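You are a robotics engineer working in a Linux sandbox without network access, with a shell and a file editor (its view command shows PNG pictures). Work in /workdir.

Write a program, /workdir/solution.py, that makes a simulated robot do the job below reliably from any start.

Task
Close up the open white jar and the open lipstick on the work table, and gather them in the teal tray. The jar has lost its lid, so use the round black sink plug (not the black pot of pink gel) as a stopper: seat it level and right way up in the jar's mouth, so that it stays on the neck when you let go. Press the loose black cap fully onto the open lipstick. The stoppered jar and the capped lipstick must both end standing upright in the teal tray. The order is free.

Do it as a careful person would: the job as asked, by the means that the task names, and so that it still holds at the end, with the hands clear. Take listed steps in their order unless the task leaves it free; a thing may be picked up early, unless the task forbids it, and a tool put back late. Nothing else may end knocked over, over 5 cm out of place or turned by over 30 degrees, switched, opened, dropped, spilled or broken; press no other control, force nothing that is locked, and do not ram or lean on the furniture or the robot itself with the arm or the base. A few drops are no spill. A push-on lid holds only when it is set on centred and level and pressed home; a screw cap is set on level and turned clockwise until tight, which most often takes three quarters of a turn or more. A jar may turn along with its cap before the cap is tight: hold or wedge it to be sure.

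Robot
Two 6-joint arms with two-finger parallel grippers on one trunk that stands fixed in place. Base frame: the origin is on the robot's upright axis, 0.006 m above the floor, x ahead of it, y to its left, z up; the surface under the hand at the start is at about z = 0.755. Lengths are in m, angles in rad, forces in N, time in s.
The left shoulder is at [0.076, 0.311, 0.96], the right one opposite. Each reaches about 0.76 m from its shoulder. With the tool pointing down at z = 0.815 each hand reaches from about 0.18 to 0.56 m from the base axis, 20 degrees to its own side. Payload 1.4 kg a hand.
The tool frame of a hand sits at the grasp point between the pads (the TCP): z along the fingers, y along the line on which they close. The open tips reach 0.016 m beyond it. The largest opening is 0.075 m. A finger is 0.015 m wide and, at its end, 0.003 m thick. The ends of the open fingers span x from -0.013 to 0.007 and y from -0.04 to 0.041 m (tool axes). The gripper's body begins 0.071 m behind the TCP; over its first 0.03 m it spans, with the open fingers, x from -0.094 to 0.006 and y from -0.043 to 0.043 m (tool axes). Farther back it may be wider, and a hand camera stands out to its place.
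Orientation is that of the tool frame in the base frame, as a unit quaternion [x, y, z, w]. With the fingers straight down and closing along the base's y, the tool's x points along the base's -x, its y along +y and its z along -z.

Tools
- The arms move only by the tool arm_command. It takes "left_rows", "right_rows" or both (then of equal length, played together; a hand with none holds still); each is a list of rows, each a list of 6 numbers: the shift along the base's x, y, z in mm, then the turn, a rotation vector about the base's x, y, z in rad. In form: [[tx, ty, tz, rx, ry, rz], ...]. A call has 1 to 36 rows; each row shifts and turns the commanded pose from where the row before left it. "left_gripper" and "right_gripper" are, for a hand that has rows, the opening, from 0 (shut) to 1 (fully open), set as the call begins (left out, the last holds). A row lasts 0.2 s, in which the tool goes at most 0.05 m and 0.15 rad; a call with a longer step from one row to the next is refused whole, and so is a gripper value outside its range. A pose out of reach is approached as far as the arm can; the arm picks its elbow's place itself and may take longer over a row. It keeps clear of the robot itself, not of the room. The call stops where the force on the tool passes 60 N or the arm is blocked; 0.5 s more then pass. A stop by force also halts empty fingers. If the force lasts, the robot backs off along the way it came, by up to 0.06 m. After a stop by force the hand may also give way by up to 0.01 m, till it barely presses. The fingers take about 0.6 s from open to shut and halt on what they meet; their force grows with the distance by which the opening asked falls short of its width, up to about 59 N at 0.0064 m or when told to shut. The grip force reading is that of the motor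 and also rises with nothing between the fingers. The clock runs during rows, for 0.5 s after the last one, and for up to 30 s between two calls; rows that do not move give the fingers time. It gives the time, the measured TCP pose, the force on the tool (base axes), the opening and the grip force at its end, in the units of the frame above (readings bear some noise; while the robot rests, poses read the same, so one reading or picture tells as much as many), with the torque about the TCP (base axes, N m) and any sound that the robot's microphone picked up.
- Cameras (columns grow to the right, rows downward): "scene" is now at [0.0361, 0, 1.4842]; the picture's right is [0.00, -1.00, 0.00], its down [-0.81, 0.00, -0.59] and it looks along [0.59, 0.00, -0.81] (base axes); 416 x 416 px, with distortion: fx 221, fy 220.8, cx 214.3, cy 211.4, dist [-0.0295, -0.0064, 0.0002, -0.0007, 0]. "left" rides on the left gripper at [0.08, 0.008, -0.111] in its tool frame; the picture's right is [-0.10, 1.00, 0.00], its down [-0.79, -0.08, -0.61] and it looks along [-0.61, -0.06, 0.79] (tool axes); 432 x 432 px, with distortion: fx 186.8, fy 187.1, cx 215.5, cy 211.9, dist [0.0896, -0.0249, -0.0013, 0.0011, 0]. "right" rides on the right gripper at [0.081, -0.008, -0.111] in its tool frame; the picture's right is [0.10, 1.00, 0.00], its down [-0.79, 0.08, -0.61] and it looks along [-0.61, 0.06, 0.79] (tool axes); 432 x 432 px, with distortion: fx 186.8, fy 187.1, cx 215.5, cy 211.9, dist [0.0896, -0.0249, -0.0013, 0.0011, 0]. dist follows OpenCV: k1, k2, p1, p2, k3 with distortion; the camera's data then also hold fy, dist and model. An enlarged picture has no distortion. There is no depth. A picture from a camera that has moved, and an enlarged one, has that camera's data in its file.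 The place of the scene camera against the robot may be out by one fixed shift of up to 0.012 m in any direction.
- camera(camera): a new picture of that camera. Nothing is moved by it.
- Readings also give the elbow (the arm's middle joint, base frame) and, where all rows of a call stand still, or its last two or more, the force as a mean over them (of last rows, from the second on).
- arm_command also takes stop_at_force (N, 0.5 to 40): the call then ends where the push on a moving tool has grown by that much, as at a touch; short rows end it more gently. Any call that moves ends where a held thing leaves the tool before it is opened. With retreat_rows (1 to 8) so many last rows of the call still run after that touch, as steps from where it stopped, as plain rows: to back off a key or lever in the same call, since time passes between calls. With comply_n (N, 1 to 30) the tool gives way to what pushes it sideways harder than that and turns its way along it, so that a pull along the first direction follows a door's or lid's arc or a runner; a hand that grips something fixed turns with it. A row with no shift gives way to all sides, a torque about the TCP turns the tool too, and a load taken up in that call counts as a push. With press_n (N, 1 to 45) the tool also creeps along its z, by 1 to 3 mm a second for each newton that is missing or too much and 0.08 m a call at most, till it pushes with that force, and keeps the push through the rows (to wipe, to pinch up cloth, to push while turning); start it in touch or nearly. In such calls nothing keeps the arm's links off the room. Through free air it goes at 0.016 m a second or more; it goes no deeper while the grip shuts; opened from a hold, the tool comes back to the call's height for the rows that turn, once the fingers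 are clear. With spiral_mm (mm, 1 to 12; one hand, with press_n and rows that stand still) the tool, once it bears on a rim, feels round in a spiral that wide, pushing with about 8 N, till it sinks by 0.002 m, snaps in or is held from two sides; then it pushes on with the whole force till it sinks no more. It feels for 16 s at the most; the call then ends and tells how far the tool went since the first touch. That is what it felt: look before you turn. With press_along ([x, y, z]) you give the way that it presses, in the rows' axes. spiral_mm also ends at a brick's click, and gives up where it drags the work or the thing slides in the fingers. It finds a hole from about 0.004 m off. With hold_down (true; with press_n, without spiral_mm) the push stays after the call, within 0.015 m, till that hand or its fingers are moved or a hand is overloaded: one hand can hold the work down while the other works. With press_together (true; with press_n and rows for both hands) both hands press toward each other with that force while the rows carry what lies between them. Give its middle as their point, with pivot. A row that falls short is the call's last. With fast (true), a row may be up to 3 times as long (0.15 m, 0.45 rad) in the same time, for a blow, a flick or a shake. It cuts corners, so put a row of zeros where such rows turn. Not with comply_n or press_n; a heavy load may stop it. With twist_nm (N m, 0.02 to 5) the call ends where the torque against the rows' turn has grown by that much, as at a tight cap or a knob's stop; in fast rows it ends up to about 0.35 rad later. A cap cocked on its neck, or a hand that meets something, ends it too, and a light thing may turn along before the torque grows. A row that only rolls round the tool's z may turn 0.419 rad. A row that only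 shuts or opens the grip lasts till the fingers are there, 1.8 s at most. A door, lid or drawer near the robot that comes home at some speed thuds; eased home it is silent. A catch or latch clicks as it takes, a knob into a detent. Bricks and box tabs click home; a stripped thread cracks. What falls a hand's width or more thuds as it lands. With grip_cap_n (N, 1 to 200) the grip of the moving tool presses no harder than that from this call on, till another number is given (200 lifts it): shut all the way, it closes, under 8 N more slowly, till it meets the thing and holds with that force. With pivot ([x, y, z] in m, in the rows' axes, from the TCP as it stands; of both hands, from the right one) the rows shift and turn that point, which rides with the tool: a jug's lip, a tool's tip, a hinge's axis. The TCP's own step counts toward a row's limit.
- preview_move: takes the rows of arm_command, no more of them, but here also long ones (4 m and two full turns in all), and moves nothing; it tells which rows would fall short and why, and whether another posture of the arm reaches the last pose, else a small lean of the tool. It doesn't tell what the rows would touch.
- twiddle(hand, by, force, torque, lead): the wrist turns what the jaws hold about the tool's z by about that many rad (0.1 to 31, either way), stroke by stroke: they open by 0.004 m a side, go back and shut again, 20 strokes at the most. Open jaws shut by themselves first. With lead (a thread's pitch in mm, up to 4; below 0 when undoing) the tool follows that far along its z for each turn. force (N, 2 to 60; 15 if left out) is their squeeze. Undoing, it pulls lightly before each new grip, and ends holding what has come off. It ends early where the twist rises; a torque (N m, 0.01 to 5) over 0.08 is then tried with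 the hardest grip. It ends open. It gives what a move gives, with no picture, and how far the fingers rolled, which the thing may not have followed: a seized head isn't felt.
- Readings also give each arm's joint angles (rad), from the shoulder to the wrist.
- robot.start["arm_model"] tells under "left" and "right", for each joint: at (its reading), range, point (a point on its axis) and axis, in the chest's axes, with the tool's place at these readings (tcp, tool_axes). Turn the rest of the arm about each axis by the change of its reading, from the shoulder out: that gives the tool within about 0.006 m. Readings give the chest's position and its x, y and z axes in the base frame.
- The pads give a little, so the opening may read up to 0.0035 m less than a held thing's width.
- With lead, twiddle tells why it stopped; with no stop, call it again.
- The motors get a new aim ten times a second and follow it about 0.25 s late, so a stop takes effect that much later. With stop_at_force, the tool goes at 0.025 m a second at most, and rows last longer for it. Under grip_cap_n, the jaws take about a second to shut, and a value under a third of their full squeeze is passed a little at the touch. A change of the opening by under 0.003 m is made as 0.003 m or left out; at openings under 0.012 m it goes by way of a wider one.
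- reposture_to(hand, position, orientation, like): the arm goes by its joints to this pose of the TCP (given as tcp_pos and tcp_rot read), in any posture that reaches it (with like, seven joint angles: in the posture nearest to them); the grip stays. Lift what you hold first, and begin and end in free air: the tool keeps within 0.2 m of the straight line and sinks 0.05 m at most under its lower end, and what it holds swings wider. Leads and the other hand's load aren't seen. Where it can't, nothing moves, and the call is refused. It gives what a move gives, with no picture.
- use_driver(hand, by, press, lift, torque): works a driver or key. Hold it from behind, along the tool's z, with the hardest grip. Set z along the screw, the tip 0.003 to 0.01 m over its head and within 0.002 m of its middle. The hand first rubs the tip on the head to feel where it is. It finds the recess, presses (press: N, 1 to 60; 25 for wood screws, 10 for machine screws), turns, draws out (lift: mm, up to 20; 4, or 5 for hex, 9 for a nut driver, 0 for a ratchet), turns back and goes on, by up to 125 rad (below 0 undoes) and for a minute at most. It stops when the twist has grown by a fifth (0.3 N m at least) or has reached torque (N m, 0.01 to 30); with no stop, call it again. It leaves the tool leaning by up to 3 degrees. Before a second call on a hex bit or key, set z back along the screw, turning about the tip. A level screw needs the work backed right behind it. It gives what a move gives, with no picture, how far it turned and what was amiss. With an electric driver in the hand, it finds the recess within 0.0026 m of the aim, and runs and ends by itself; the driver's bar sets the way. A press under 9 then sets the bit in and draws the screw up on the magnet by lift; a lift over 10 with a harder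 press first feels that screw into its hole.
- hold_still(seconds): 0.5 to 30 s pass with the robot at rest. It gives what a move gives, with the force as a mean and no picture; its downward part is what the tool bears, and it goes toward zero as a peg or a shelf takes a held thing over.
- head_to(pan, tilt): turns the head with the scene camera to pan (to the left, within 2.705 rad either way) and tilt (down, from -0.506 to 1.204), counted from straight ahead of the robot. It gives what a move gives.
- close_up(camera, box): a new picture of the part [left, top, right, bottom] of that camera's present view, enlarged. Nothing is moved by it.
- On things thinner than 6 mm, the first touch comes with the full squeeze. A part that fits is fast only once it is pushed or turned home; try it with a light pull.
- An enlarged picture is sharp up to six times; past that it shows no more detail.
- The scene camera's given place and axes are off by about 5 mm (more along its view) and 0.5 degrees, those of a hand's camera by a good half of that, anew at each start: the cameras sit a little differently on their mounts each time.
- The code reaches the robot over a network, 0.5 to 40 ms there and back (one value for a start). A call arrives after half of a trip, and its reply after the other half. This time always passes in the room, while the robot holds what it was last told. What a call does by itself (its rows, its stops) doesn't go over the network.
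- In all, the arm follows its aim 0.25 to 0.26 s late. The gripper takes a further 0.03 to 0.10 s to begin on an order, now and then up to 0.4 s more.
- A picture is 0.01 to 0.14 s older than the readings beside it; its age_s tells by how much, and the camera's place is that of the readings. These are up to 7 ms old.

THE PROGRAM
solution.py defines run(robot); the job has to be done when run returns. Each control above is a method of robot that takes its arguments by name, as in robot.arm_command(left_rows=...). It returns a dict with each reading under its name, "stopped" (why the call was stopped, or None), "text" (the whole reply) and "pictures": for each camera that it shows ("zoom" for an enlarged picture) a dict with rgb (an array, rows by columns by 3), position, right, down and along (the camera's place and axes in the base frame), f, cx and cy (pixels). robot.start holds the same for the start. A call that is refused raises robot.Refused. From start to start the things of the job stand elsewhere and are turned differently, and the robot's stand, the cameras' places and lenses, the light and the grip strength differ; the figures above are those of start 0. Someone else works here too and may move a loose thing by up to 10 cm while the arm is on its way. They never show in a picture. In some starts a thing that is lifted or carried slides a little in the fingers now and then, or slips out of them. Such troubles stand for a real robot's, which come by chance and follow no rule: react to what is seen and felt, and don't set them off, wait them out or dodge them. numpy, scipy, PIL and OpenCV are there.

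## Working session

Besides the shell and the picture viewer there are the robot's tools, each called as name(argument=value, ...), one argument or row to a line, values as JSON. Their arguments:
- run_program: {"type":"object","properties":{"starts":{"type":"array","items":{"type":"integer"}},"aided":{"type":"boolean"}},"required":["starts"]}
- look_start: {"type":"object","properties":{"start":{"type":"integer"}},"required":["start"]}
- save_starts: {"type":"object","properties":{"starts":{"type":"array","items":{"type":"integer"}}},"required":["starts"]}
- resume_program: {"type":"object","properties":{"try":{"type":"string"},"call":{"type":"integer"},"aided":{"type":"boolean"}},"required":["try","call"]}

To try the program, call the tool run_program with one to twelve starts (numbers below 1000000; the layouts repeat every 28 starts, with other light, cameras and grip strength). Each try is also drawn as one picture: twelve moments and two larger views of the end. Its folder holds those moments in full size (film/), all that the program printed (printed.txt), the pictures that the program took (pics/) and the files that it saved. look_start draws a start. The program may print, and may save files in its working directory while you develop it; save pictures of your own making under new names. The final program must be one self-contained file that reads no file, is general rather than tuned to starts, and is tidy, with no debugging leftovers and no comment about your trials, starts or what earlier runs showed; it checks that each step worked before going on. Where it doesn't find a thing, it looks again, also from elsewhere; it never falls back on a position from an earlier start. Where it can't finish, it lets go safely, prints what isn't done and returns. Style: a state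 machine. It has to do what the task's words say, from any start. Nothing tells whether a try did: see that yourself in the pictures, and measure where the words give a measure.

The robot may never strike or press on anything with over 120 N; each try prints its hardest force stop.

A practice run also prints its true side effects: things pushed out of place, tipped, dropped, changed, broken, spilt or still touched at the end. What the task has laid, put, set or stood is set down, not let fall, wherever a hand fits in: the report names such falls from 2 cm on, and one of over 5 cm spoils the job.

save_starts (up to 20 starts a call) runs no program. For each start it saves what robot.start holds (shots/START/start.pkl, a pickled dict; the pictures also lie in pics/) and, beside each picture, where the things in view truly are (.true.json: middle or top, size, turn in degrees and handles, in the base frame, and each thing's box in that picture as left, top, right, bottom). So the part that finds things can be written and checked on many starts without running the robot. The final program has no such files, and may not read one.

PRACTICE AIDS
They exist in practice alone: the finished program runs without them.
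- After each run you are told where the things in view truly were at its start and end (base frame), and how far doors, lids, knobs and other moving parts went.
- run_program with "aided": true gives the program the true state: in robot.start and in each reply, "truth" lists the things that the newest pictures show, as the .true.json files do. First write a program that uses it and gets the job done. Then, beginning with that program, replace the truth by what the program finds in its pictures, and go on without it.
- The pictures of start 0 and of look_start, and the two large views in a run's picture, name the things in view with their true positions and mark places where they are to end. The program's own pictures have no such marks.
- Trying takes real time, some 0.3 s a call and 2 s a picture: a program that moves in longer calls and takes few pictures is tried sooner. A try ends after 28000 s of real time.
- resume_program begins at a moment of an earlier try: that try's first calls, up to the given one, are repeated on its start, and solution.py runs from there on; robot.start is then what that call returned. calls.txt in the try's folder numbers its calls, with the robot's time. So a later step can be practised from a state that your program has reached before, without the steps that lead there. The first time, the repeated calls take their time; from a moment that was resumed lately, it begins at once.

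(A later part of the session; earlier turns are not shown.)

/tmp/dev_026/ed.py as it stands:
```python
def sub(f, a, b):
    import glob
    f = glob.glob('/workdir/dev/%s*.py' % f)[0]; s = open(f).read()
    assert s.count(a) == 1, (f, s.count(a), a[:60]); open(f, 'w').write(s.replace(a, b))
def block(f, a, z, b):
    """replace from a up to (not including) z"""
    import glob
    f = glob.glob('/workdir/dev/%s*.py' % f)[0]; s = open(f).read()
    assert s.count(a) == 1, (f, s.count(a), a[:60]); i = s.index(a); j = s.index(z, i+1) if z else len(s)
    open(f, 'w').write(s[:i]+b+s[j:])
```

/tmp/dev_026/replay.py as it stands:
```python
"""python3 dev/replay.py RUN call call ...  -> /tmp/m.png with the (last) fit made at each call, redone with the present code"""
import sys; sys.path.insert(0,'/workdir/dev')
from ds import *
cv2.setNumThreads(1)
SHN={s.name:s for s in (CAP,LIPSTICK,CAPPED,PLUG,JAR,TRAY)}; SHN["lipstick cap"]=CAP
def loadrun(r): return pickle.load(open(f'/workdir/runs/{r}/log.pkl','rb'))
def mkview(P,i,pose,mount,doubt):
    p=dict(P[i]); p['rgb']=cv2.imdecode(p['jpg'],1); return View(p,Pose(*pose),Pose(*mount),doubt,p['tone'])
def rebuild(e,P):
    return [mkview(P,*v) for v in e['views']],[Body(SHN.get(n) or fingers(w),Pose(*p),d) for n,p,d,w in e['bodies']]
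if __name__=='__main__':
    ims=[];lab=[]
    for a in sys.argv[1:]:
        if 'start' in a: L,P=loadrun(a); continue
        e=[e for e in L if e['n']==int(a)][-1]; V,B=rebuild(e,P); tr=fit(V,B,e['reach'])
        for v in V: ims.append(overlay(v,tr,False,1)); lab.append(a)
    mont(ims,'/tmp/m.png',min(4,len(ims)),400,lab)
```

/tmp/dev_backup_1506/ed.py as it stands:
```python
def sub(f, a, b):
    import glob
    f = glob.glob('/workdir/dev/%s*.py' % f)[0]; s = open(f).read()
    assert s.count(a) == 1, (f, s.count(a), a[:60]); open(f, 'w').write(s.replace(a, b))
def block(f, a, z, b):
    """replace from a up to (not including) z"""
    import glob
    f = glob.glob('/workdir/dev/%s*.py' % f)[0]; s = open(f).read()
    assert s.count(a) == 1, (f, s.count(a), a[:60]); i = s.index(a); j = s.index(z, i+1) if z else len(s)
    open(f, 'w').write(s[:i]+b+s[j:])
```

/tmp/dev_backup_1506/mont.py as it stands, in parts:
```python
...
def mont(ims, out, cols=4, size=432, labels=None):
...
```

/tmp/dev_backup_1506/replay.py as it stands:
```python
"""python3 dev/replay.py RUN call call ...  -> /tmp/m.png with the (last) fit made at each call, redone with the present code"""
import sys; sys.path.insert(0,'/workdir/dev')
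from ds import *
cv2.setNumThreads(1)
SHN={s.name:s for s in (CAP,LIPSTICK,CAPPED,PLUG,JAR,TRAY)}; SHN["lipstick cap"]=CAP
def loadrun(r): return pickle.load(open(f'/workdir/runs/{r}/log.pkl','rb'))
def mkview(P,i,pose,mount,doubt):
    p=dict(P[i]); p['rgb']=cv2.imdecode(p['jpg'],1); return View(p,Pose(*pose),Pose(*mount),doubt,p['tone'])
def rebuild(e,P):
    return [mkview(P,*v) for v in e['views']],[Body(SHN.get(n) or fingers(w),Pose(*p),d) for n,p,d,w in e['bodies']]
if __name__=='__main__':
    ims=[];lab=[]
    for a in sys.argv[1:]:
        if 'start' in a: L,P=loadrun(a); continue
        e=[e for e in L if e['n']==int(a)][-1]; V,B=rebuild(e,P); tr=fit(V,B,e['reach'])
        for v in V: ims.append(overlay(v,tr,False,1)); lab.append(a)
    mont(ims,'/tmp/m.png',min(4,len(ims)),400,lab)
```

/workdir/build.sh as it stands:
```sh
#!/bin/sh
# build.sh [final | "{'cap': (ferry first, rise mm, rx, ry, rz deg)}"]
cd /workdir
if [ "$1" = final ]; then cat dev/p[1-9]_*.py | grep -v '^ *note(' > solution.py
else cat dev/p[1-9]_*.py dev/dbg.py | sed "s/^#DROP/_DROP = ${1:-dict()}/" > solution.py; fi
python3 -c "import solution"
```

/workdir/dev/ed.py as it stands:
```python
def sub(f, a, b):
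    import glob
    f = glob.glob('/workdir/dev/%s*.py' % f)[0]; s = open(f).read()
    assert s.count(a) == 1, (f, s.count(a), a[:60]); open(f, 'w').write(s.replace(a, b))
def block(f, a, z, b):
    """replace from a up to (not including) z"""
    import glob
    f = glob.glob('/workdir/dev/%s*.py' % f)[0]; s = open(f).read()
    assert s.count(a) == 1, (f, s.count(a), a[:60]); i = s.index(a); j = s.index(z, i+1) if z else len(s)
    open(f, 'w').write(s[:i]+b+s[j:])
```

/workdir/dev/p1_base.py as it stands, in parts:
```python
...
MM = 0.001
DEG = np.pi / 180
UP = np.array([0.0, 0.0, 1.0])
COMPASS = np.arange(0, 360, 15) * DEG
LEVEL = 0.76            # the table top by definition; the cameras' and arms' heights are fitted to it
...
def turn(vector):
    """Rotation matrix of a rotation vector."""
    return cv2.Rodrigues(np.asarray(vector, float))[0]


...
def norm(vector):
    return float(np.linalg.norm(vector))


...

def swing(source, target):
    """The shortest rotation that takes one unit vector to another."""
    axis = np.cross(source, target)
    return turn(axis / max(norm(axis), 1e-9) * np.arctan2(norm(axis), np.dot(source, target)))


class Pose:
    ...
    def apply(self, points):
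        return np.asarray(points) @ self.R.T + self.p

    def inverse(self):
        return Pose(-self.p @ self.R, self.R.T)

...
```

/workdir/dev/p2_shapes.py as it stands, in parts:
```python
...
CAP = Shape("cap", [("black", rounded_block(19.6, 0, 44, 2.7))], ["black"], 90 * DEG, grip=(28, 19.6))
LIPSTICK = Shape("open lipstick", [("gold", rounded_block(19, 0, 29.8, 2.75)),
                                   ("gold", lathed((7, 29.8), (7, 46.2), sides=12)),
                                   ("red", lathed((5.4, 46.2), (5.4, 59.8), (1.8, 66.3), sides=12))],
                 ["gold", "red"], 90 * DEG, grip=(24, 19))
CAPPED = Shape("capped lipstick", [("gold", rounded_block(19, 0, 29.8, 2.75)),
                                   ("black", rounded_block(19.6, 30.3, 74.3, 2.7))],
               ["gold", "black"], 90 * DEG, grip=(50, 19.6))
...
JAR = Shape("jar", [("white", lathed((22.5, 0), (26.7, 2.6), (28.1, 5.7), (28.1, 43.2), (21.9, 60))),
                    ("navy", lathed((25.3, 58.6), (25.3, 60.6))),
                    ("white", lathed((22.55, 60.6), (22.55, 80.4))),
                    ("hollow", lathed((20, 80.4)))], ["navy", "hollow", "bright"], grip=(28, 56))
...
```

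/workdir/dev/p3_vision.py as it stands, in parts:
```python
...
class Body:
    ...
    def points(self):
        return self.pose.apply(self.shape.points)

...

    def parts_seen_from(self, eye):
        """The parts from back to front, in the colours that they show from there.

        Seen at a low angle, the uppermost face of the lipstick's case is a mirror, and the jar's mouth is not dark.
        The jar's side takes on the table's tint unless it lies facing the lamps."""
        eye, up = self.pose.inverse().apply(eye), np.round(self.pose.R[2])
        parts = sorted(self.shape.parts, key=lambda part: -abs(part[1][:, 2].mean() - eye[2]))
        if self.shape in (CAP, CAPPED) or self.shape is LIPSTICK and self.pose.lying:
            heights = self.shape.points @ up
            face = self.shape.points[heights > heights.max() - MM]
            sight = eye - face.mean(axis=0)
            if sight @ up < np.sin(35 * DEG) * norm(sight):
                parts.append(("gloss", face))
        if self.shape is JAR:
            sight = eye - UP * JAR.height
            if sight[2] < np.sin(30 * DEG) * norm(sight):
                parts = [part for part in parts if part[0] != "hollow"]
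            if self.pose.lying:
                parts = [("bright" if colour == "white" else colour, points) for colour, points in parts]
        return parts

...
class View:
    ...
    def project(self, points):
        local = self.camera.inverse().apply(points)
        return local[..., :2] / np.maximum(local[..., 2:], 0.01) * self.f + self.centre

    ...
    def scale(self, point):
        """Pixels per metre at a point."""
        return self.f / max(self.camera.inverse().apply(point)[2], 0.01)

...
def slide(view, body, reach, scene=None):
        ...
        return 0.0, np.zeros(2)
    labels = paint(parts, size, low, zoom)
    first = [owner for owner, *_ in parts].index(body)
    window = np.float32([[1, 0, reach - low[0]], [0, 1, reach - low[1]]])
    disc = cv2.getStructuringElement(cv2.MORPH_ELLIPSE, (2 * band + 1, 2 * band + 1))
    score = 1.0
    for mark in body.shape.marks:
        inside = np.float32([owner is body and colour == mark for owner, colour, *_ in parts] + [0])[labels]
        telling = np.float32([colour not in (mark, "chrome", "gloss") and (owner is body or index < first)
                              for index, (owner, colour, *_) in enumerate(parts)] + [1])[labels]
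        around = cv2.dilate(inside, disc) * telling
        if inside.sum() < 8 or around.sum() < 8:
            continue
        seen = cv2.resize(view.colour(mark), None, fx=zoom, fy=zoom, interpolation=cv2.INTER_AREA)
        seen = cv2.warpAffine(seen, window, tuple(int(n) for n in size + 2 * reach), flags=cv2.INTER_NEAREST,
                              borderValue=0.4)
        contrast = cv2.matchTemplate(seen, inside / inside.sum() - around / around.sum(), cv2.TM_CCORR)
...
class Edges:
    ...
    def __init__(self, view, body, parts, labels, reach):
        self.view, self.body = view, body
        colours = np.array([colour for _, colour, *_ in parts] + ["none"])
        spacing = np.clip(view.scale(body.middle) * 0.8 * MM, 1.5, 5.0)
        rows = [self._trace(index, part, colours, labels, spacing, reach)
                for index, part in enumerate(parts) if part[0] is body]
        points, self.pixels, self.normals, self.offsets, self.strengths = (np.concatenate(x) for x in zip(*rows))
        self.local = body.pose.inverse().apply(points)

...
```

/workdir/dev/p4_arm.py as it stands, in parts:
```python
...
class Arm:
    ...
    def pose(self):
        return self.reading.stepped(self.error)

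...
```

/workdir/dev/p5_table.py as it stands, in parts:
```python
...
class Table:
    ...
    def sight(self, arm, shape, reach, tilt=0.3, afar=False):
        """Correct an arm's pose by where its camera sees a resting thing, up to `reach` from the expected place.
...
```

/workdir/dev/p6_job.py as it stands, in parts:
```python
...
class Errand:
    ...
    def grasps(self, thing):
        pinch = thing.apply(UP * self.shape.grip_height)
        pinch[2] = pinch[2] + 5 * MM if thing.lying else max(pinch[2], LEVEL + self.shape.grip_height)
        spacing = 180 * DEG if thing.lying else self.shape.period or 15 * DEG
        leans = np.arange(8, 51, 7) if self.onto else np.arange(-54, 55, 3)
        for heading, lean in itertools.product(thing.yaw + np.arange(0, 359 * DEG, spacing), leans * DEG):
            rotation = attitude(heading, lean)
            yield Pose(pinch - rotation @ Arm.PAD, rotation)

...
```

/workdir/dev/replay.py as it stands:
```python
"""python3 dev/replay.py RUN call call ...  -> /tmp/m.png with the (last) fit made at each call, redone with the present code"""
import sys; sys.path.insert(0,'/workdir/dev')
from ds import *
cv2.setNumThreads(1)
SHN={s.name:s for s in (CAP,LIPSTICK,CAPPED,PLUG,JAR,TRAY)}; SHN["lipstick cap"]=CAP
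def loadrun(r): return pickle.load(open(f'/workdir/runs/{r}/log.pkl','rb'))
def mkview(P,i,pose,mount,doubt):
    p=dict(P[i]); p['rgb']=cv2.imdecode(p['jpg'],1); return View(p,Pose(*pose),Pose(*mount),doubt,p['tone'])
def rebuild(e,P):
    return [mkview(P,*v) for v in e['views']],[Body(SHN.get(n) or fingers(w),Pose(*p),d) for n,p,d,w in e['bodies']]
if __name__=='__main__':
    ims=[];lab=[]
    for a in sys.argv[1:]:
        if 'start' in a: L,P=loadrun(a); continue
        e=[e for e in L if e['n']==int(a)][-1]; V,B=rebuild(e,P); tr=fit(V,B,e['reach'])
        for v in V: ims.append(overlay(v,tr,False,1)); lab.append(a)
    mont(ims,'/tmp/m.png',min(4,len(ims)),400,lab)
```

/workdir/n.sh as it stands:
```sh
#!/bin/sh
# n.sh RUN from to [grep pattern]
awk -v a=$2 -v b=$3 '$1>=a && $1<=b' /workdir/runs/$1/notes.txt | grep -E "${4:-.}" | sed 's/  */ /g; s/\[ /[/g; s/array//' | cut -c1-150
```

```bash
cd /workdir && python3 - <<'E'
import sys; sys.path.insert(0,'dev')
from ed import *
block('p3','    def parts_seen_from','        if self.shape is JAR:','''    def parts_seen_from(self, eye):
        """The parts from back to front, in the colours that they show from there.

        Seen at a low angle, the uppermost face of the lipstick's case shines, and the jar's mouth is not dark.
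        Close up, a side of the cap that is barely in view mirrors the table and has no edge to go by.
        The jar's side takes on the table's tint unless it lies facing the lamps."""
        eye = self.pose.inverse().apply(eye)
        parts = sorted(self.shape.parts, key=lambda part: -abs(part[1][:, 2].mean() - eye[2]))
        faces = []      # colour, normal, and the angles between which it shows that colour
        if self.shape in (CAP, CAPPED) or self.shape is LIPSTICK and self.pose.lying:
            faces.append(("gloss", np.round(self.pose.R[2]), -90, 35))
        if self.shape is CAP and norm(eye) < 0.45:
            faces += [("mirror", turn(UP * angle)[0], 1, 17) for angle in COMPASS[::6]]
        for colour, normal, low, high in faces:
            heights = self.shape.points @ normal
            face = self.shape.points[heights > heights.max() - MM]
            if low * DEG < elevation(eye - face.mean(axis=0), normal) < high * DEG:
                parts.append((colour, face))
''')
sub('p3','''            sight = eye - UP * JAR.height
            if sight[2] < np.sin(30 * DEG) * norm(sight):
''','''            if elevation(eye - UP * JAR.height, UP) < 30 * DEG:
''')
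sub('p1','''def swing(''','''def elevation(vector, normal):
    """The angle by which a vector rises from a plane."""
    return np.arctan2(vector @ normal, norm(np.cross(vector, normal)))


def swing(''')
sub('p3','''        telling = np.float32([colour not in (mark, "chrome", "gloss") and (owner is body or index < first)''','''        telling = np.float32([colour not in (mark, "chrome", "gloss", "mirror") and (owner is body or index < first)''')
sub('p3','''if part[0] is body]
        points, self''','''if part[0] is body and part[1] != "mirror"]
        points, self''')
E
./build.sh "{'jar': (1, 25, 0, 50, 0)}"
```

```text
- 
```

run_program(
  starts=[1027,1010],
  aided=true,
)

```text
start 1027: the program ran to its end; ended at 524 s after 696 calls; force stops 0; side effects: remover jar was dropped, not set down; nail remover jar was let fall 5 cm into its place; picture: runs/044_start1027/film.png
truly, at the start (base frame, m): lipstick middle [0.449, 0.192, 0.784], turned -68.0 degrees; nail remover jar middle [0.482, -0.065, 0.791], turned 4.0 degrees; teal sorting tray top [0.335, 0.06, 0.754], turned -95.0 degrees; plug middle [0.314, -0.181, 0.764], turned -164.0 degrees; lipstick cap middle [0.394, 0.195, 0.773], turned 96.0 degrees; sorting tray middle [0.335, 0.06, 0.761], turned -95.0 degrees; bare tip bar middle [0.526, 0.275, 0.76], turned 96.0 degrees; used tip bar middle [0.538, 0.16, 0.76], turned 102.0 degrees; bare tip bar middle [0.571, 0.279, 0.76], turned 99.0 degrees; used tip bar middle [0.583, 0.165, 0.76], turned 105.0 degrees; painted tip bar middle [0.514, 0.389, 0.76], turned 90.0 degrees; settled polish bottle middle [0.576, -0.097, 0.788], turned -84.0 degrees; settled polish bottle middle [0.581, -0.147, 0.788], turned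 -84.0 degrees; settled polish bottle middle [0.57, -0.047, 0.788], turned -84.0 degrees; filled resin mould middle [0.571, 0.043, 0.758], turned 104.0 degrees; painted tip bar middle [0.558, 0.394, 0.76], turned 93.0 degrees
truly, at the end (base frame, m): lipstick middle [0.338, 0.104, 0.788], turned -34.0 degrees; nail remover jar middle [0.331, 0.035, 0.795], turned -153.0 degrees; teal sorting tray top [0.335, 0.06, 0.754], turned -95.0 degrees; plug middle [0.331, 0.034, 0.848], turned -138.0 degrees; painted tip bar middle [0.514, 0.389, 0.76], turned 90.0 degrees; painted tip bar middle [0.558, 0.394, 0.76], turned 93.0 degrees; lipstick cap middle [0.338, 0.104, 0.807], turned 144.0 degrees; bare tip bar middle [0.526, 0.275, 0.76], turned 96.0 degrees
truly, parts that move: remover tin lid turns from 0 (shut) to 105 (open) degrees: -0 at the start, -0 to -0 on the way, -0 at the end; electric nail file switch slides from 0 (shut) to 12 (open) mm: 0 at the start, 0 to 0 on the way, 0 at the end
[278] carry: the jar slipped out of the fingers
[696] done
cpu 49 {'lip': (338, 104, 788, -34, 0), 'jar': (331, 35, 795, -153, 0), 'plug': (331, 34, 848, -138, 0), 'tray': (335, 60, 761, -95, 0), 'cap': (338, 104, 807, 144, 0)}

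start 1010: the program ran to its end; ended at 656 s after 645 calls; force stops 0; side effects: tray lipstick tipped; nail remover jar was let fall 5 cm into its place; picture: runs/044_start1010/film.png
truly, at the start (base frame, m): lipstick middle [0.36, 0.157, 0.784], turned -19.0 degrees; nail remover jar middle [0.485, -0.045, 0.791], turned -9.0 degrees; teal sorting tray top [0.35, 0.028, 0.754], turned 6.0 degrees; plug middle [0.38, -0.12, 0.764], turned -36.0 degrees; lipstick cap middle [0.416, 0.192, 0.773], turned 97.0 degrees; sorting tray middle [0.35, 0.028, 0.761], turned 6.0 degrees; settled polish bottle middle [0.603, -0.097, 0.788], turned -83.0 degrees; settled polish bottle middle [0.596, -0.048, 0.788], turned -83.0 degrees; settled polish bottle middle [0.609, -0.147, 0.788], turned -83.0 degrees; used tip bar middle [0.561, 0.16, 0.76], turned 103.0 degrees; bare tip bar middle [0.547, 0.274, 0.76], turned 97.0 degrees; badge blank middle [0.626, -0.205, 0.755], turned -83.0 degrees; filled resin mould middle [0.595, 0.043, 0.758], turned 105.0 degrees; used tip bar middle [0.606, 0.165, 0.76], turned 106.0 degrees; bare tip bar middle [0.592, 0.279, 0.76], turned 100.0 degrees; badge blank middle [0.635, -0.28, 0.755], turned -83.0 degrees
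truly, at the end (base frame, m): lipstick middle [0.282, -0.007, 0.775], turned -47.0 degrees; nail remover jar middle [0.361, 0.031, 0.795], turned 37.0 degrees; teal sorting tray top [0.334, 0.027, 0.754], turned 6.0 degrees; plug middle [0.361, 0.031, 0.848], turned -29.0 degrees; painted tip bar middle [0.533, 0.388, 0.76], turned 91.0 degrees; painted tip bar middle [0.577, 0.393, 0.76], turned 94.0 degrees; bare tip bar middle [0.547, 0.274, 0.76], turned 97.0 degrees
truly, parts that move: remover tin lid turns from 0 (shut) to 105 (open) degrees: -0 at the start, -0 to -0 on the way, -0 at the end; electric nail file switch slides from 0 (shut) to 12 (open) mm: 0 at the start, 0 to 0 on the way, 0 at the end; gel lamp start button slides from 0 (shut) to 2 (open) mm: -0 at the start, -0 to -0 on the way, -0 at the end
[194] carry: the jar slipped out of the fingers
[552] choose: cannot find the capped lipstick
[583] choose: cannot find the capped lipstick
[614] choose: cannot find the capped lipstick
[645] not done: the capped lipstick is not upright in the tray
cpu 232 {'lip': (282, -7, 775, -47, 73), 'jar': (361, 31, 795, 37, 0), 'plug': (361, 31, 848, -29, 0), 'tray': (334, 27, 761, 6, 0), 'cap': (269, -21, 781, 6, 73)}
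```

View /workdir/runs/044_start1010/film.png

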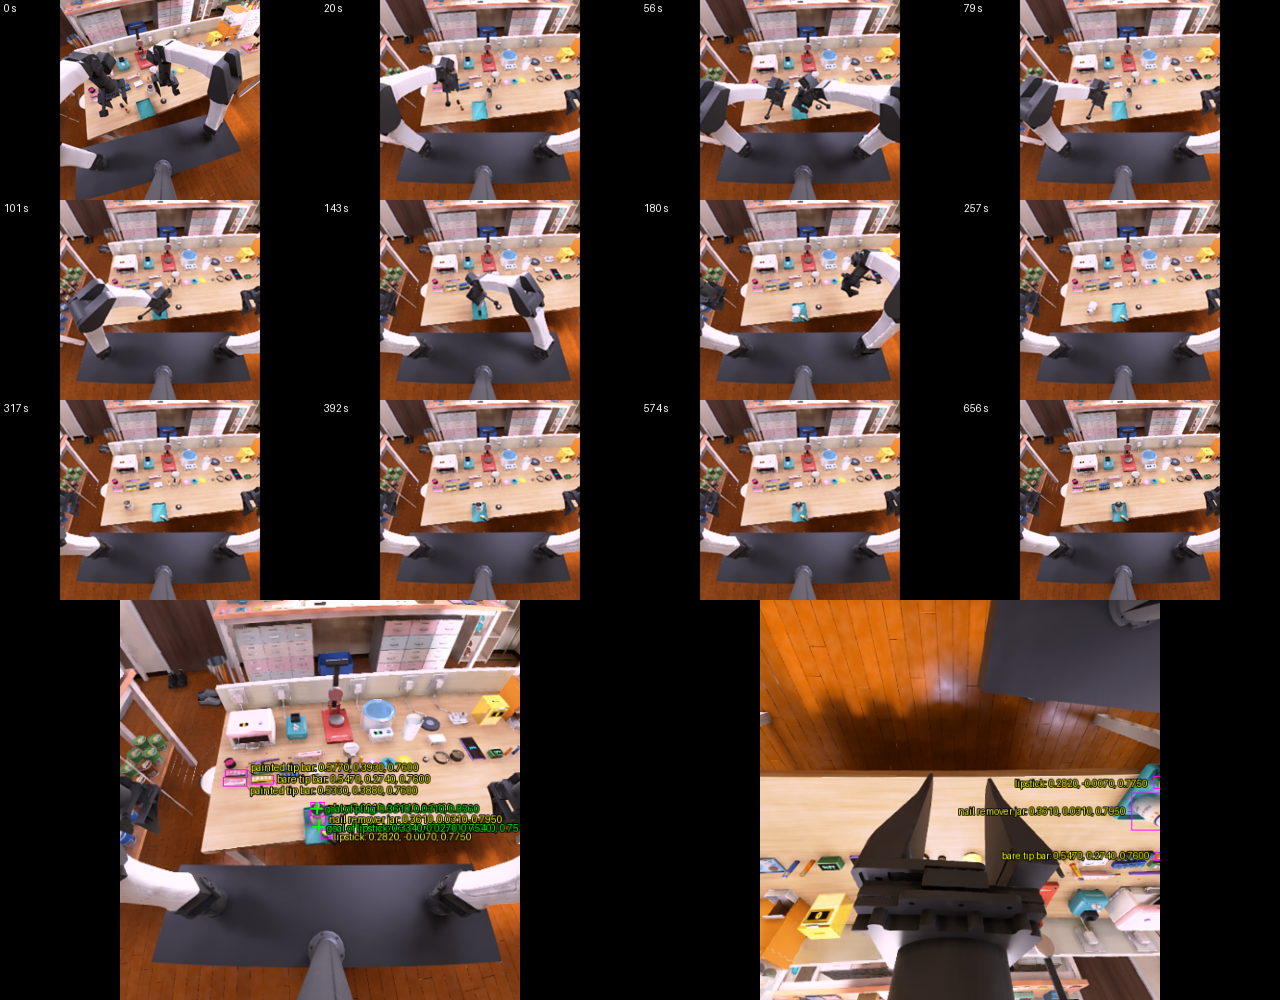

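```bash
cd /workdir && ./n.sh 044_start1010 185 330 'ERRAND|PRINT|confirm|true|over' | cut -c1-130 | head -50; python3 dev/sum.py 044
```

```text
185 true jar 484 -45 792 y-9 t0
186 true jar 483 -46 804 y-9 t0
187 == lift over 138.70
188 true jar 484 -45 832 y-9 t0
189 true jar 384 24 837 y12 t0
190 true jar 383 23 857 y12 t0
191 true jar 392 35 868 y14 t26
192 true lip 281 -8 775 y-46 t73 | jar 325 54 783 y88 t90 | tray 334 27 761 y6 t0 | cap 268 -21 781 y6 t73
194 PRINT carry: the jar slipped out of the fingers
194 == recover over 148.90
197 == let_go over 152.40
200 confirm capped m0.05 s0.22 None
201 confirm plug m0.91 s0.96 (([388.4, -120.6, 760. ]), 0, 0)
202 confirm tray m0.56 s0.85 (([341.7, 26.7, 760. ]), 6, 0)
206 confirm jar m0.64 s0.74 (([373.6, 52.5, 788.1]), 179, 90)
207 confirm jar m0.64 s0.74 (([373.6, 52.5, 788.1]), 179, 90)
229 == survey over 185.80
229 ERRAND jar to table90 left [(-1, 6, 7), (-15, 6, 71)]
241 == approach over 199.30
242 true jar 325 53 783 y88 t90
243 == take over 202.80
244 true jar 327 52 783 y89 t90
245 true jar 326 53 783 y89 t90
246 true jar 325 53 783 y88 t90
247 true jar 326 52 784 y89 t90
248 true jar 326 52 786 y89 t90
249 true jar 326 52 800 y89 t90
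250 == lift over 207.40
251 true jar 327 52 803 y89 t90
252 true jar 329 50 808 y90 t91
253 true jar 329 49 892 y90 t91
255 true jar 378 253 864 y78 t92
256 confirm capped m0.02 s0.23 None
257 confirm plug m0.91 s0.96 (([388.4, -120.6, 760. ]), 0, 0)
258 confirm tray m0.88 s0.91 (([341.5, 26.4, 760. ]), 6, 0)
264 true jar 378 256 838 y76 t91
265 true jar 378 257 820 y77 t91
266 true jar 379 257 807 y76 t91
267 true jar 377 257 799 y76 t91
268 true jar 375 258 795 y76 t91
269 true jar 375 258 793 y75 t90
270 true jar 373 258 790 y74 t90
271 true jar 373 258 789 y74 t90
272 true jar 372 257 786 y73 t89
273 true jar 372 257 785 y73 t89
274 true jar 373 257 784 y74 t89
275 true jar 370 257 781 y72 t89
276 true jar 371 257 779 y73 t89
278 true jar 371 257 780 y72 t89
280 == put_aside over 231.60
1010 L(26,56) thr@101 hops0 F21 L(54,99) R(30,18) L(7,71) L(8,14) L(66,15) 415:jar d4/1° R(61,76) L(12,61) L(12,61) L(12,61) L(12,61) L(12,61) L(12,61) hops0 tilt92 | 615:conf capped 0.01/0.15; 553:conf capped 0.02/0.18
1027 L(35,76) thr@179 hops1 F27 L(80,99) R(55,28) L(-4,53) L(6,21) L(89,92) R(1,1) 499:jar d17/1° 508:jar d4/1° R(28,28) R(61,52) hops2 tilt98 | 284:conf capped 0.02/0.24; 295:conf capped 0.56/0.53
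```

```bash
cd /workdir && export OMP_NUM_THREADS=1 && cat > /tmp/t.py <<'E'
import sys; sys.path.insert(0,'/workdir/dev')
from replay import *
L,P=loadrun('044_start1010'); ims=[];lab=[]
vs={v[0]:v for e in L for v in e['views']}
for i in sorted(vs):
    if not 553<=i<=583: continue
    v=mkview(P,*vs[i]); pt=np.array([0.283,-0.014,0.785]); px=v.project(pt); s=v.scale(pt)
    if (px>10).all() and (px<v.size-10).all():
        h=int(s*0.07); ims.append(cv2.getRectSubPix(v.rgb.astype(np.uint8)[...,::-1].copy(),(2*h,2*h),tuple(px))); lab.append('%d %s'%(i,P[i]['cam']))
mont(ims,'/tmp/m.png',5,300,lab)
E
python3 /tmp/t.py
```

```text
(no output)
```

View /tmp/m.png

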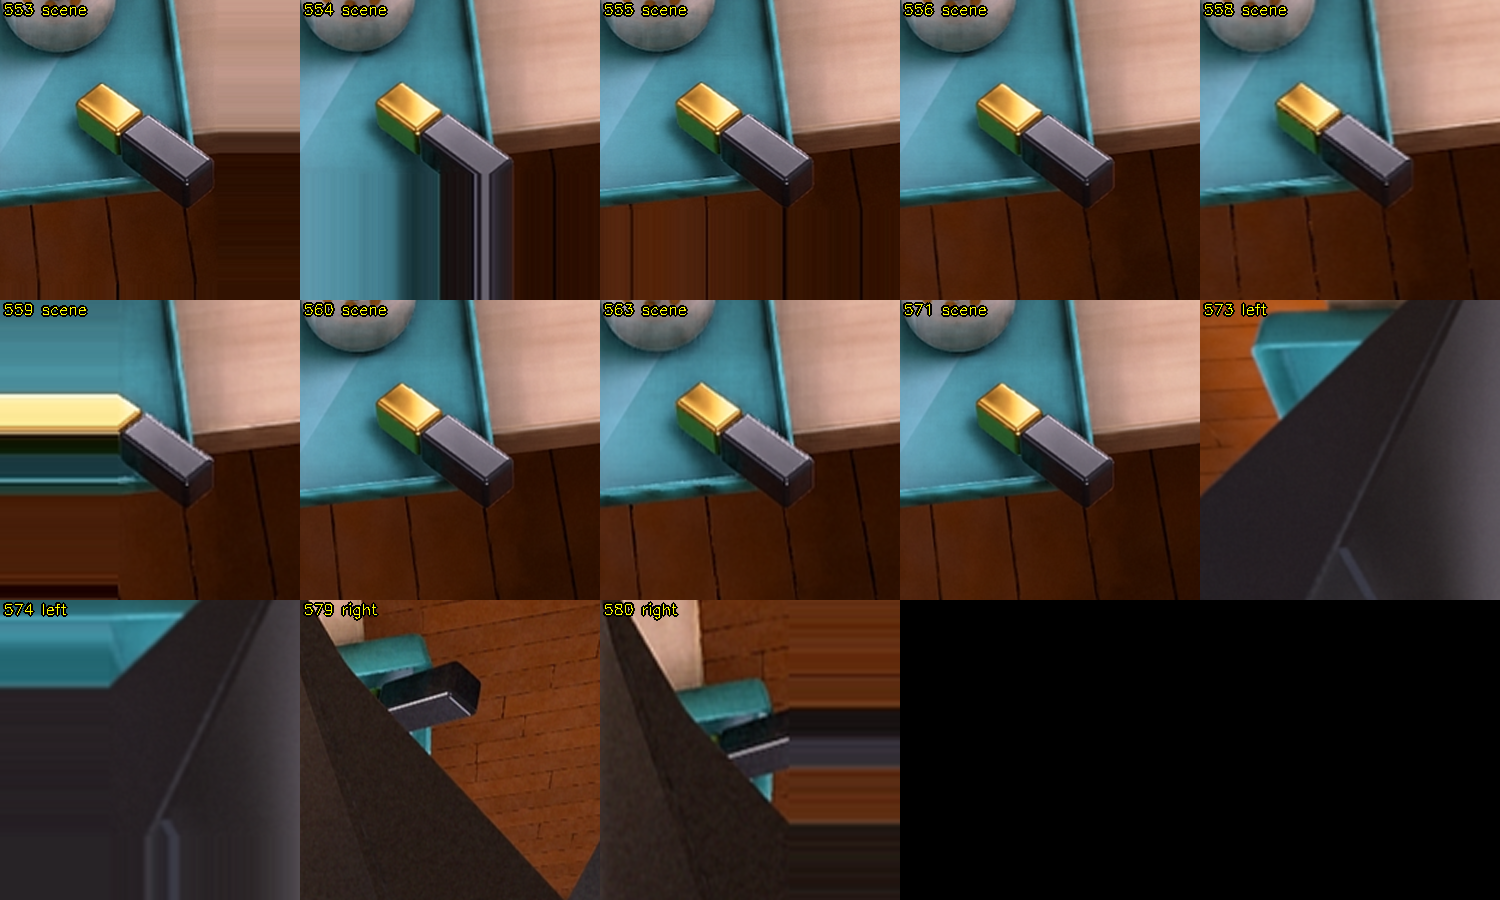

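```bash
cd /workdir && ./n.sh 044_start1027 278 620 'ERRAND|PRINT|load|put_aside' | cut -c1-130; ./n.sh 044_start1027 478 530 'true|sight|over' | cut -c1-100| head -40; ./build.sh
```

```text
278 PRINT carry: the jar slipped out of the fingers
307 ERRAND capped lipstick to table90 left [(-79, 9, -4), (-15, 9, 53)]
331 load capped m0.87 s0.99 w 19.10 d [-2.3 -1.3 -0.1 0.8 -1.1 0.3] tilt 91.58
339 load capped m0.44 s0.84 w 19.10 d [1.3 0.3 -0.9 -0.2 1.2 -0.1] tilt 73.67
365 == put_aside over 247.80
374 ERRAND capped lipstick to table6 left [(-3, 42, 6), (75, -42, 21)]
391 load capped m0.97 s0.91 w 19.30 d [-0.6 1. 0.2 0.1 -0.1 0.3] tilt 90.58
399 load capped m0.38 s0.92 w 19.20 d [0.1 -0.2 0. 0.1 0.1 0.1] tilt 7.03
417 == put_aside over 296.60
426 ERRAND capped lipstick to tray left [(-14, 22, 89), (-35, 22, 92)]
447 load capped m0.91 s0.99 w 19.30 d [-0. -0.6 0.5 0.7 0.6 0. ] tilt 0.84
450 load capped m0.89 s0.99 w 19.30 d [-0.1 -0. 0.3 0. -0. -0.2] tilt 0.84
467 load capped m0.92 s0.99 w 19.30 d [0. -0. -0.1 -0.1 0.1 -0.2] tilt 1.01
476 ERRAND jar to table6 right [(75, 42, 1), (-75, -42, 1)]
499 load jar m0.47 s0.98 w 51.20 d [11.7 1.3 12.2 -0.4 0.2 -0.6] tilt 89.99
508 load jar m0.78 s0.98 w 48.60 d [2.9 -0. 3.2 0.2 0.8 0.4] tilt 11.41
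529 == put_aside over 399.80
538 ERRAND jar to tray right [(15, 22, 28), (55, 22, 28)]
557 load jar m0.73 s0.95 w 55.00 d [0.2 -0.4 0.1 0. 0.1 -0. ] tilt 0.48
560 load jar m0.81 s0.98 w 55.00 d [-0. 0.1 0.1 0. 0.1 0.1] tilt 2.60
577 load jar m0.75 s0.97 w 55.00 d [0. 0. -0.1 0.1 -0.1 0.3] tilt 1.14
586 ERRAND plug to jar right [(30, 22, 61), (55, 22, 52)]
604 load plug m0.69 s0.95 w 19.90 d [0.1 -0.6 -0.3 -0.1 0.3 0.1] tilt 0.16
607 load plug m0.42 s0.95 w 19.90 d [-0.1 -0. 0.1 0.1 -0.1 -0. ] tilt 1.69
480 sight right jar m0.56 s0.97 err [-7.5 -15.2 3.6 -1.6 -1.4 -1.4] d [-7.8 -9.4 -5. -1.6 -1.4 -1.4]
483 sight right jar m0.59 s0.96 err [-6.5 -14.2 4.1 -1.6 -1.8 -1.2] d [1. 1. 0.4 -0.1 -0.3 0.2]
486 sight right jar m0.46 s0.99 err [-3. -14.6 4.9 -1.6 -1.8 -1.3] d [3.6 -0.4 0.8 0. -0. -0.1]
488 sight right jar m0.36 s0.95 err [-1.4 -16.1 4.9 -1.7 -1.7 -1.4] d [1.6 -1.5 -0. -0.1 0. -0.2]
491 sight right jar m0.36 s0.94 err [-1.5 -16.2 4.5 -1.7 -1.7 -1.4] d [-0.1 -0.1 -0.3 -0. 0. 0.1]
491 == approach over 363.00
492 true jar 342 -83 779 y-14 t90
493 == take over 366.60
495 true jar 342 -83 779 y-15 t90
496 true jar 341 -84 779 y-15 t90
497 true jar 342 -83 781 y-15 t90
498 true jar 341 -84 779 y-14 t90
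499 == lift over 370.40
500 true jar 340 -84 780 y-14 t90
501 true jar 344 -82 785 y-13 t90
502 true jar 343 -81 871 y-14 t90
504 true jar 389 -227 894 y164 t8
510 true jar 387 -233 851 y165 t4
511 true jar 390 -234 836 y165 t5
512 true jar 392 -235 825 y165 t5
513 true jar 394 -235 818 y165 t4
514 true jar 393 -235 816 y165 t4
515 true jar 392 -234 813 y164 t4
516 true jar 391 -234 812 y164 t5
517 true jar 390 -234 810 y164 t5
518 true jar 390 -234 808 y164 t5
519 true jar 389 -234 806 y164 t5
520 true jar 389 -234 805 y164 t5
521 true jar 387 -233 802 y164 t5
522 true jar 386 -233 800 y164 t6
523 true jar 386 -233 798 y164 t6
524 true jar 385 -233 797 y164 t6
525 true jar 384 -232 794 y164 t6
526 true jar 383 -232 794 y164 t6
529 true jar 383 -233 794 y164 t6
529 == put_aside over 399.80
530 true jar 382 -231 791 y165 t0
```

```bash
cd /workdir && export OMP_NUM_THREADS=1; cat dev/feas.py; timeout 250 python3 dev/feas.py jar 90 | tail -8; python3 - <<'E'
import sys; sys.path.insert(0,'dev')
from ed import *
sub('p6','pinch[2] = pinch[2] + 5 * MM if thing.lying else max(pinch[2], LEVEL + self.shape.grip_height)','pinch[2] = max(pinch[2], LEVEL + (15 * MM if thing.lying else self.shape.grip_height))')
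E
timeout 300 python3 dev/feas.py jar 90 | tail -8
```

```text
import sys,pickle,time; sys.path.insert(0,'/workdir')
import solution as S
from solution import *
import builtins; print=builtins.print
class R: start=pickle.load(open('/workdir/shots/1/start.pkl','rb')); Refused=Exception
sh={'capped':CAPPED,'cap':CAP,'jar':JAR,'plug':PLUG}[sys.argv[1]]
for xy in [(.5,0),(.33,0.1),(.5,.2)]:
    o=[];t0=time.time()
    for yaw in range(0,360,30) if sys.argv[2]=="90" else range(0,90,20):
        j=Job(R); t=j.table
        t.things[TRAY]=Body(TRAY,Pose([.33,-.05,LEVEL]))
        t.things[sh]=Body(sh,next(sh.resting(float(sys.argv[2])*DEG,[yaw*DEG])).shifted([*xy,LEVEL]))
        s=''
        for k in range(3):
            try: e=j.plan_aside(sh)
            except Setback: s+='X'; break
            s+=e.arm.side[0]
            if e.place.tilt<.2: s+="%d"%(e.place.tilt/DEG+.5); break
            t.things[sh].pose=sh.grounded(e.place.levelled()).raised(LEVEL)
        o.append(s)
    print(xy,o,'%.0fs'%(time.time()-t0),flush=True)
(0.5, 0) ['ll0', 'll0', 'rr0', 'l6', 'l6', 'l6', 'l6', 'r6', 'r6', 'r6', 'll0', 'rr0'] 50s
(0.33, 0.1) ['ll0', 'll0', 'l6', 'l6', 'l6', 'l6', 'l6', 'r6', 'r6', 'r6', 'r6', 'll0'] 38s
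(0.5, 0.2) ['ll0', 'll0', 'll0', 'l6', 'l6', 'l6', 'l6', 'l6', 'l6', 'll0', 'll0', 'll0'] 63s
(0.5, 0) ['ll0', 'll0', 'rr0', 'l6', 'l6', 'l6', 'l6', 'r6', 'r6', 'r6', 'll0', 'rr0'] 52s
(0.33, 0.1) ['ll0', 'll0', 'l6', 'l6', 'l6', 'l6', 'l6', 'r6', 'r6', 'r6', 'r6', 'll0'] 39s
(0.5, 0.2) ['ll0', 'll0', 'll0', 'l6', 'l6', 'l6', 'l6', 'l6', 'l6', 'll0', 'll0', 'll0'] 64s
```

```bash
cd /workdir && export OMP_NUM_THREADS=1; ./build.sh; timeout 400 python3 dev/feas.py jar 90 | tail -8
```

```text
(0.5, 0) ['ll0', 'll0', 'rr0', 'l6', 'l6', 'l6', 'l6', 'r6', 'r6', 'r6', 'll0', 'rr0'] 50s
(0.33, 0.1) ['ll0', 'll0', 'l6', 'l6', 'l6', 'l6', 'l6', 'r6', 'r6', 'r6', 'r6', 'll0'] 37s
(0.5, 0.2) ['ll0', 'll0', 'll0', 'l6', 'l6', 'l6', 'l6', 'l6', 'l6', 'll0', 'll0', 'll0'] 62s
```

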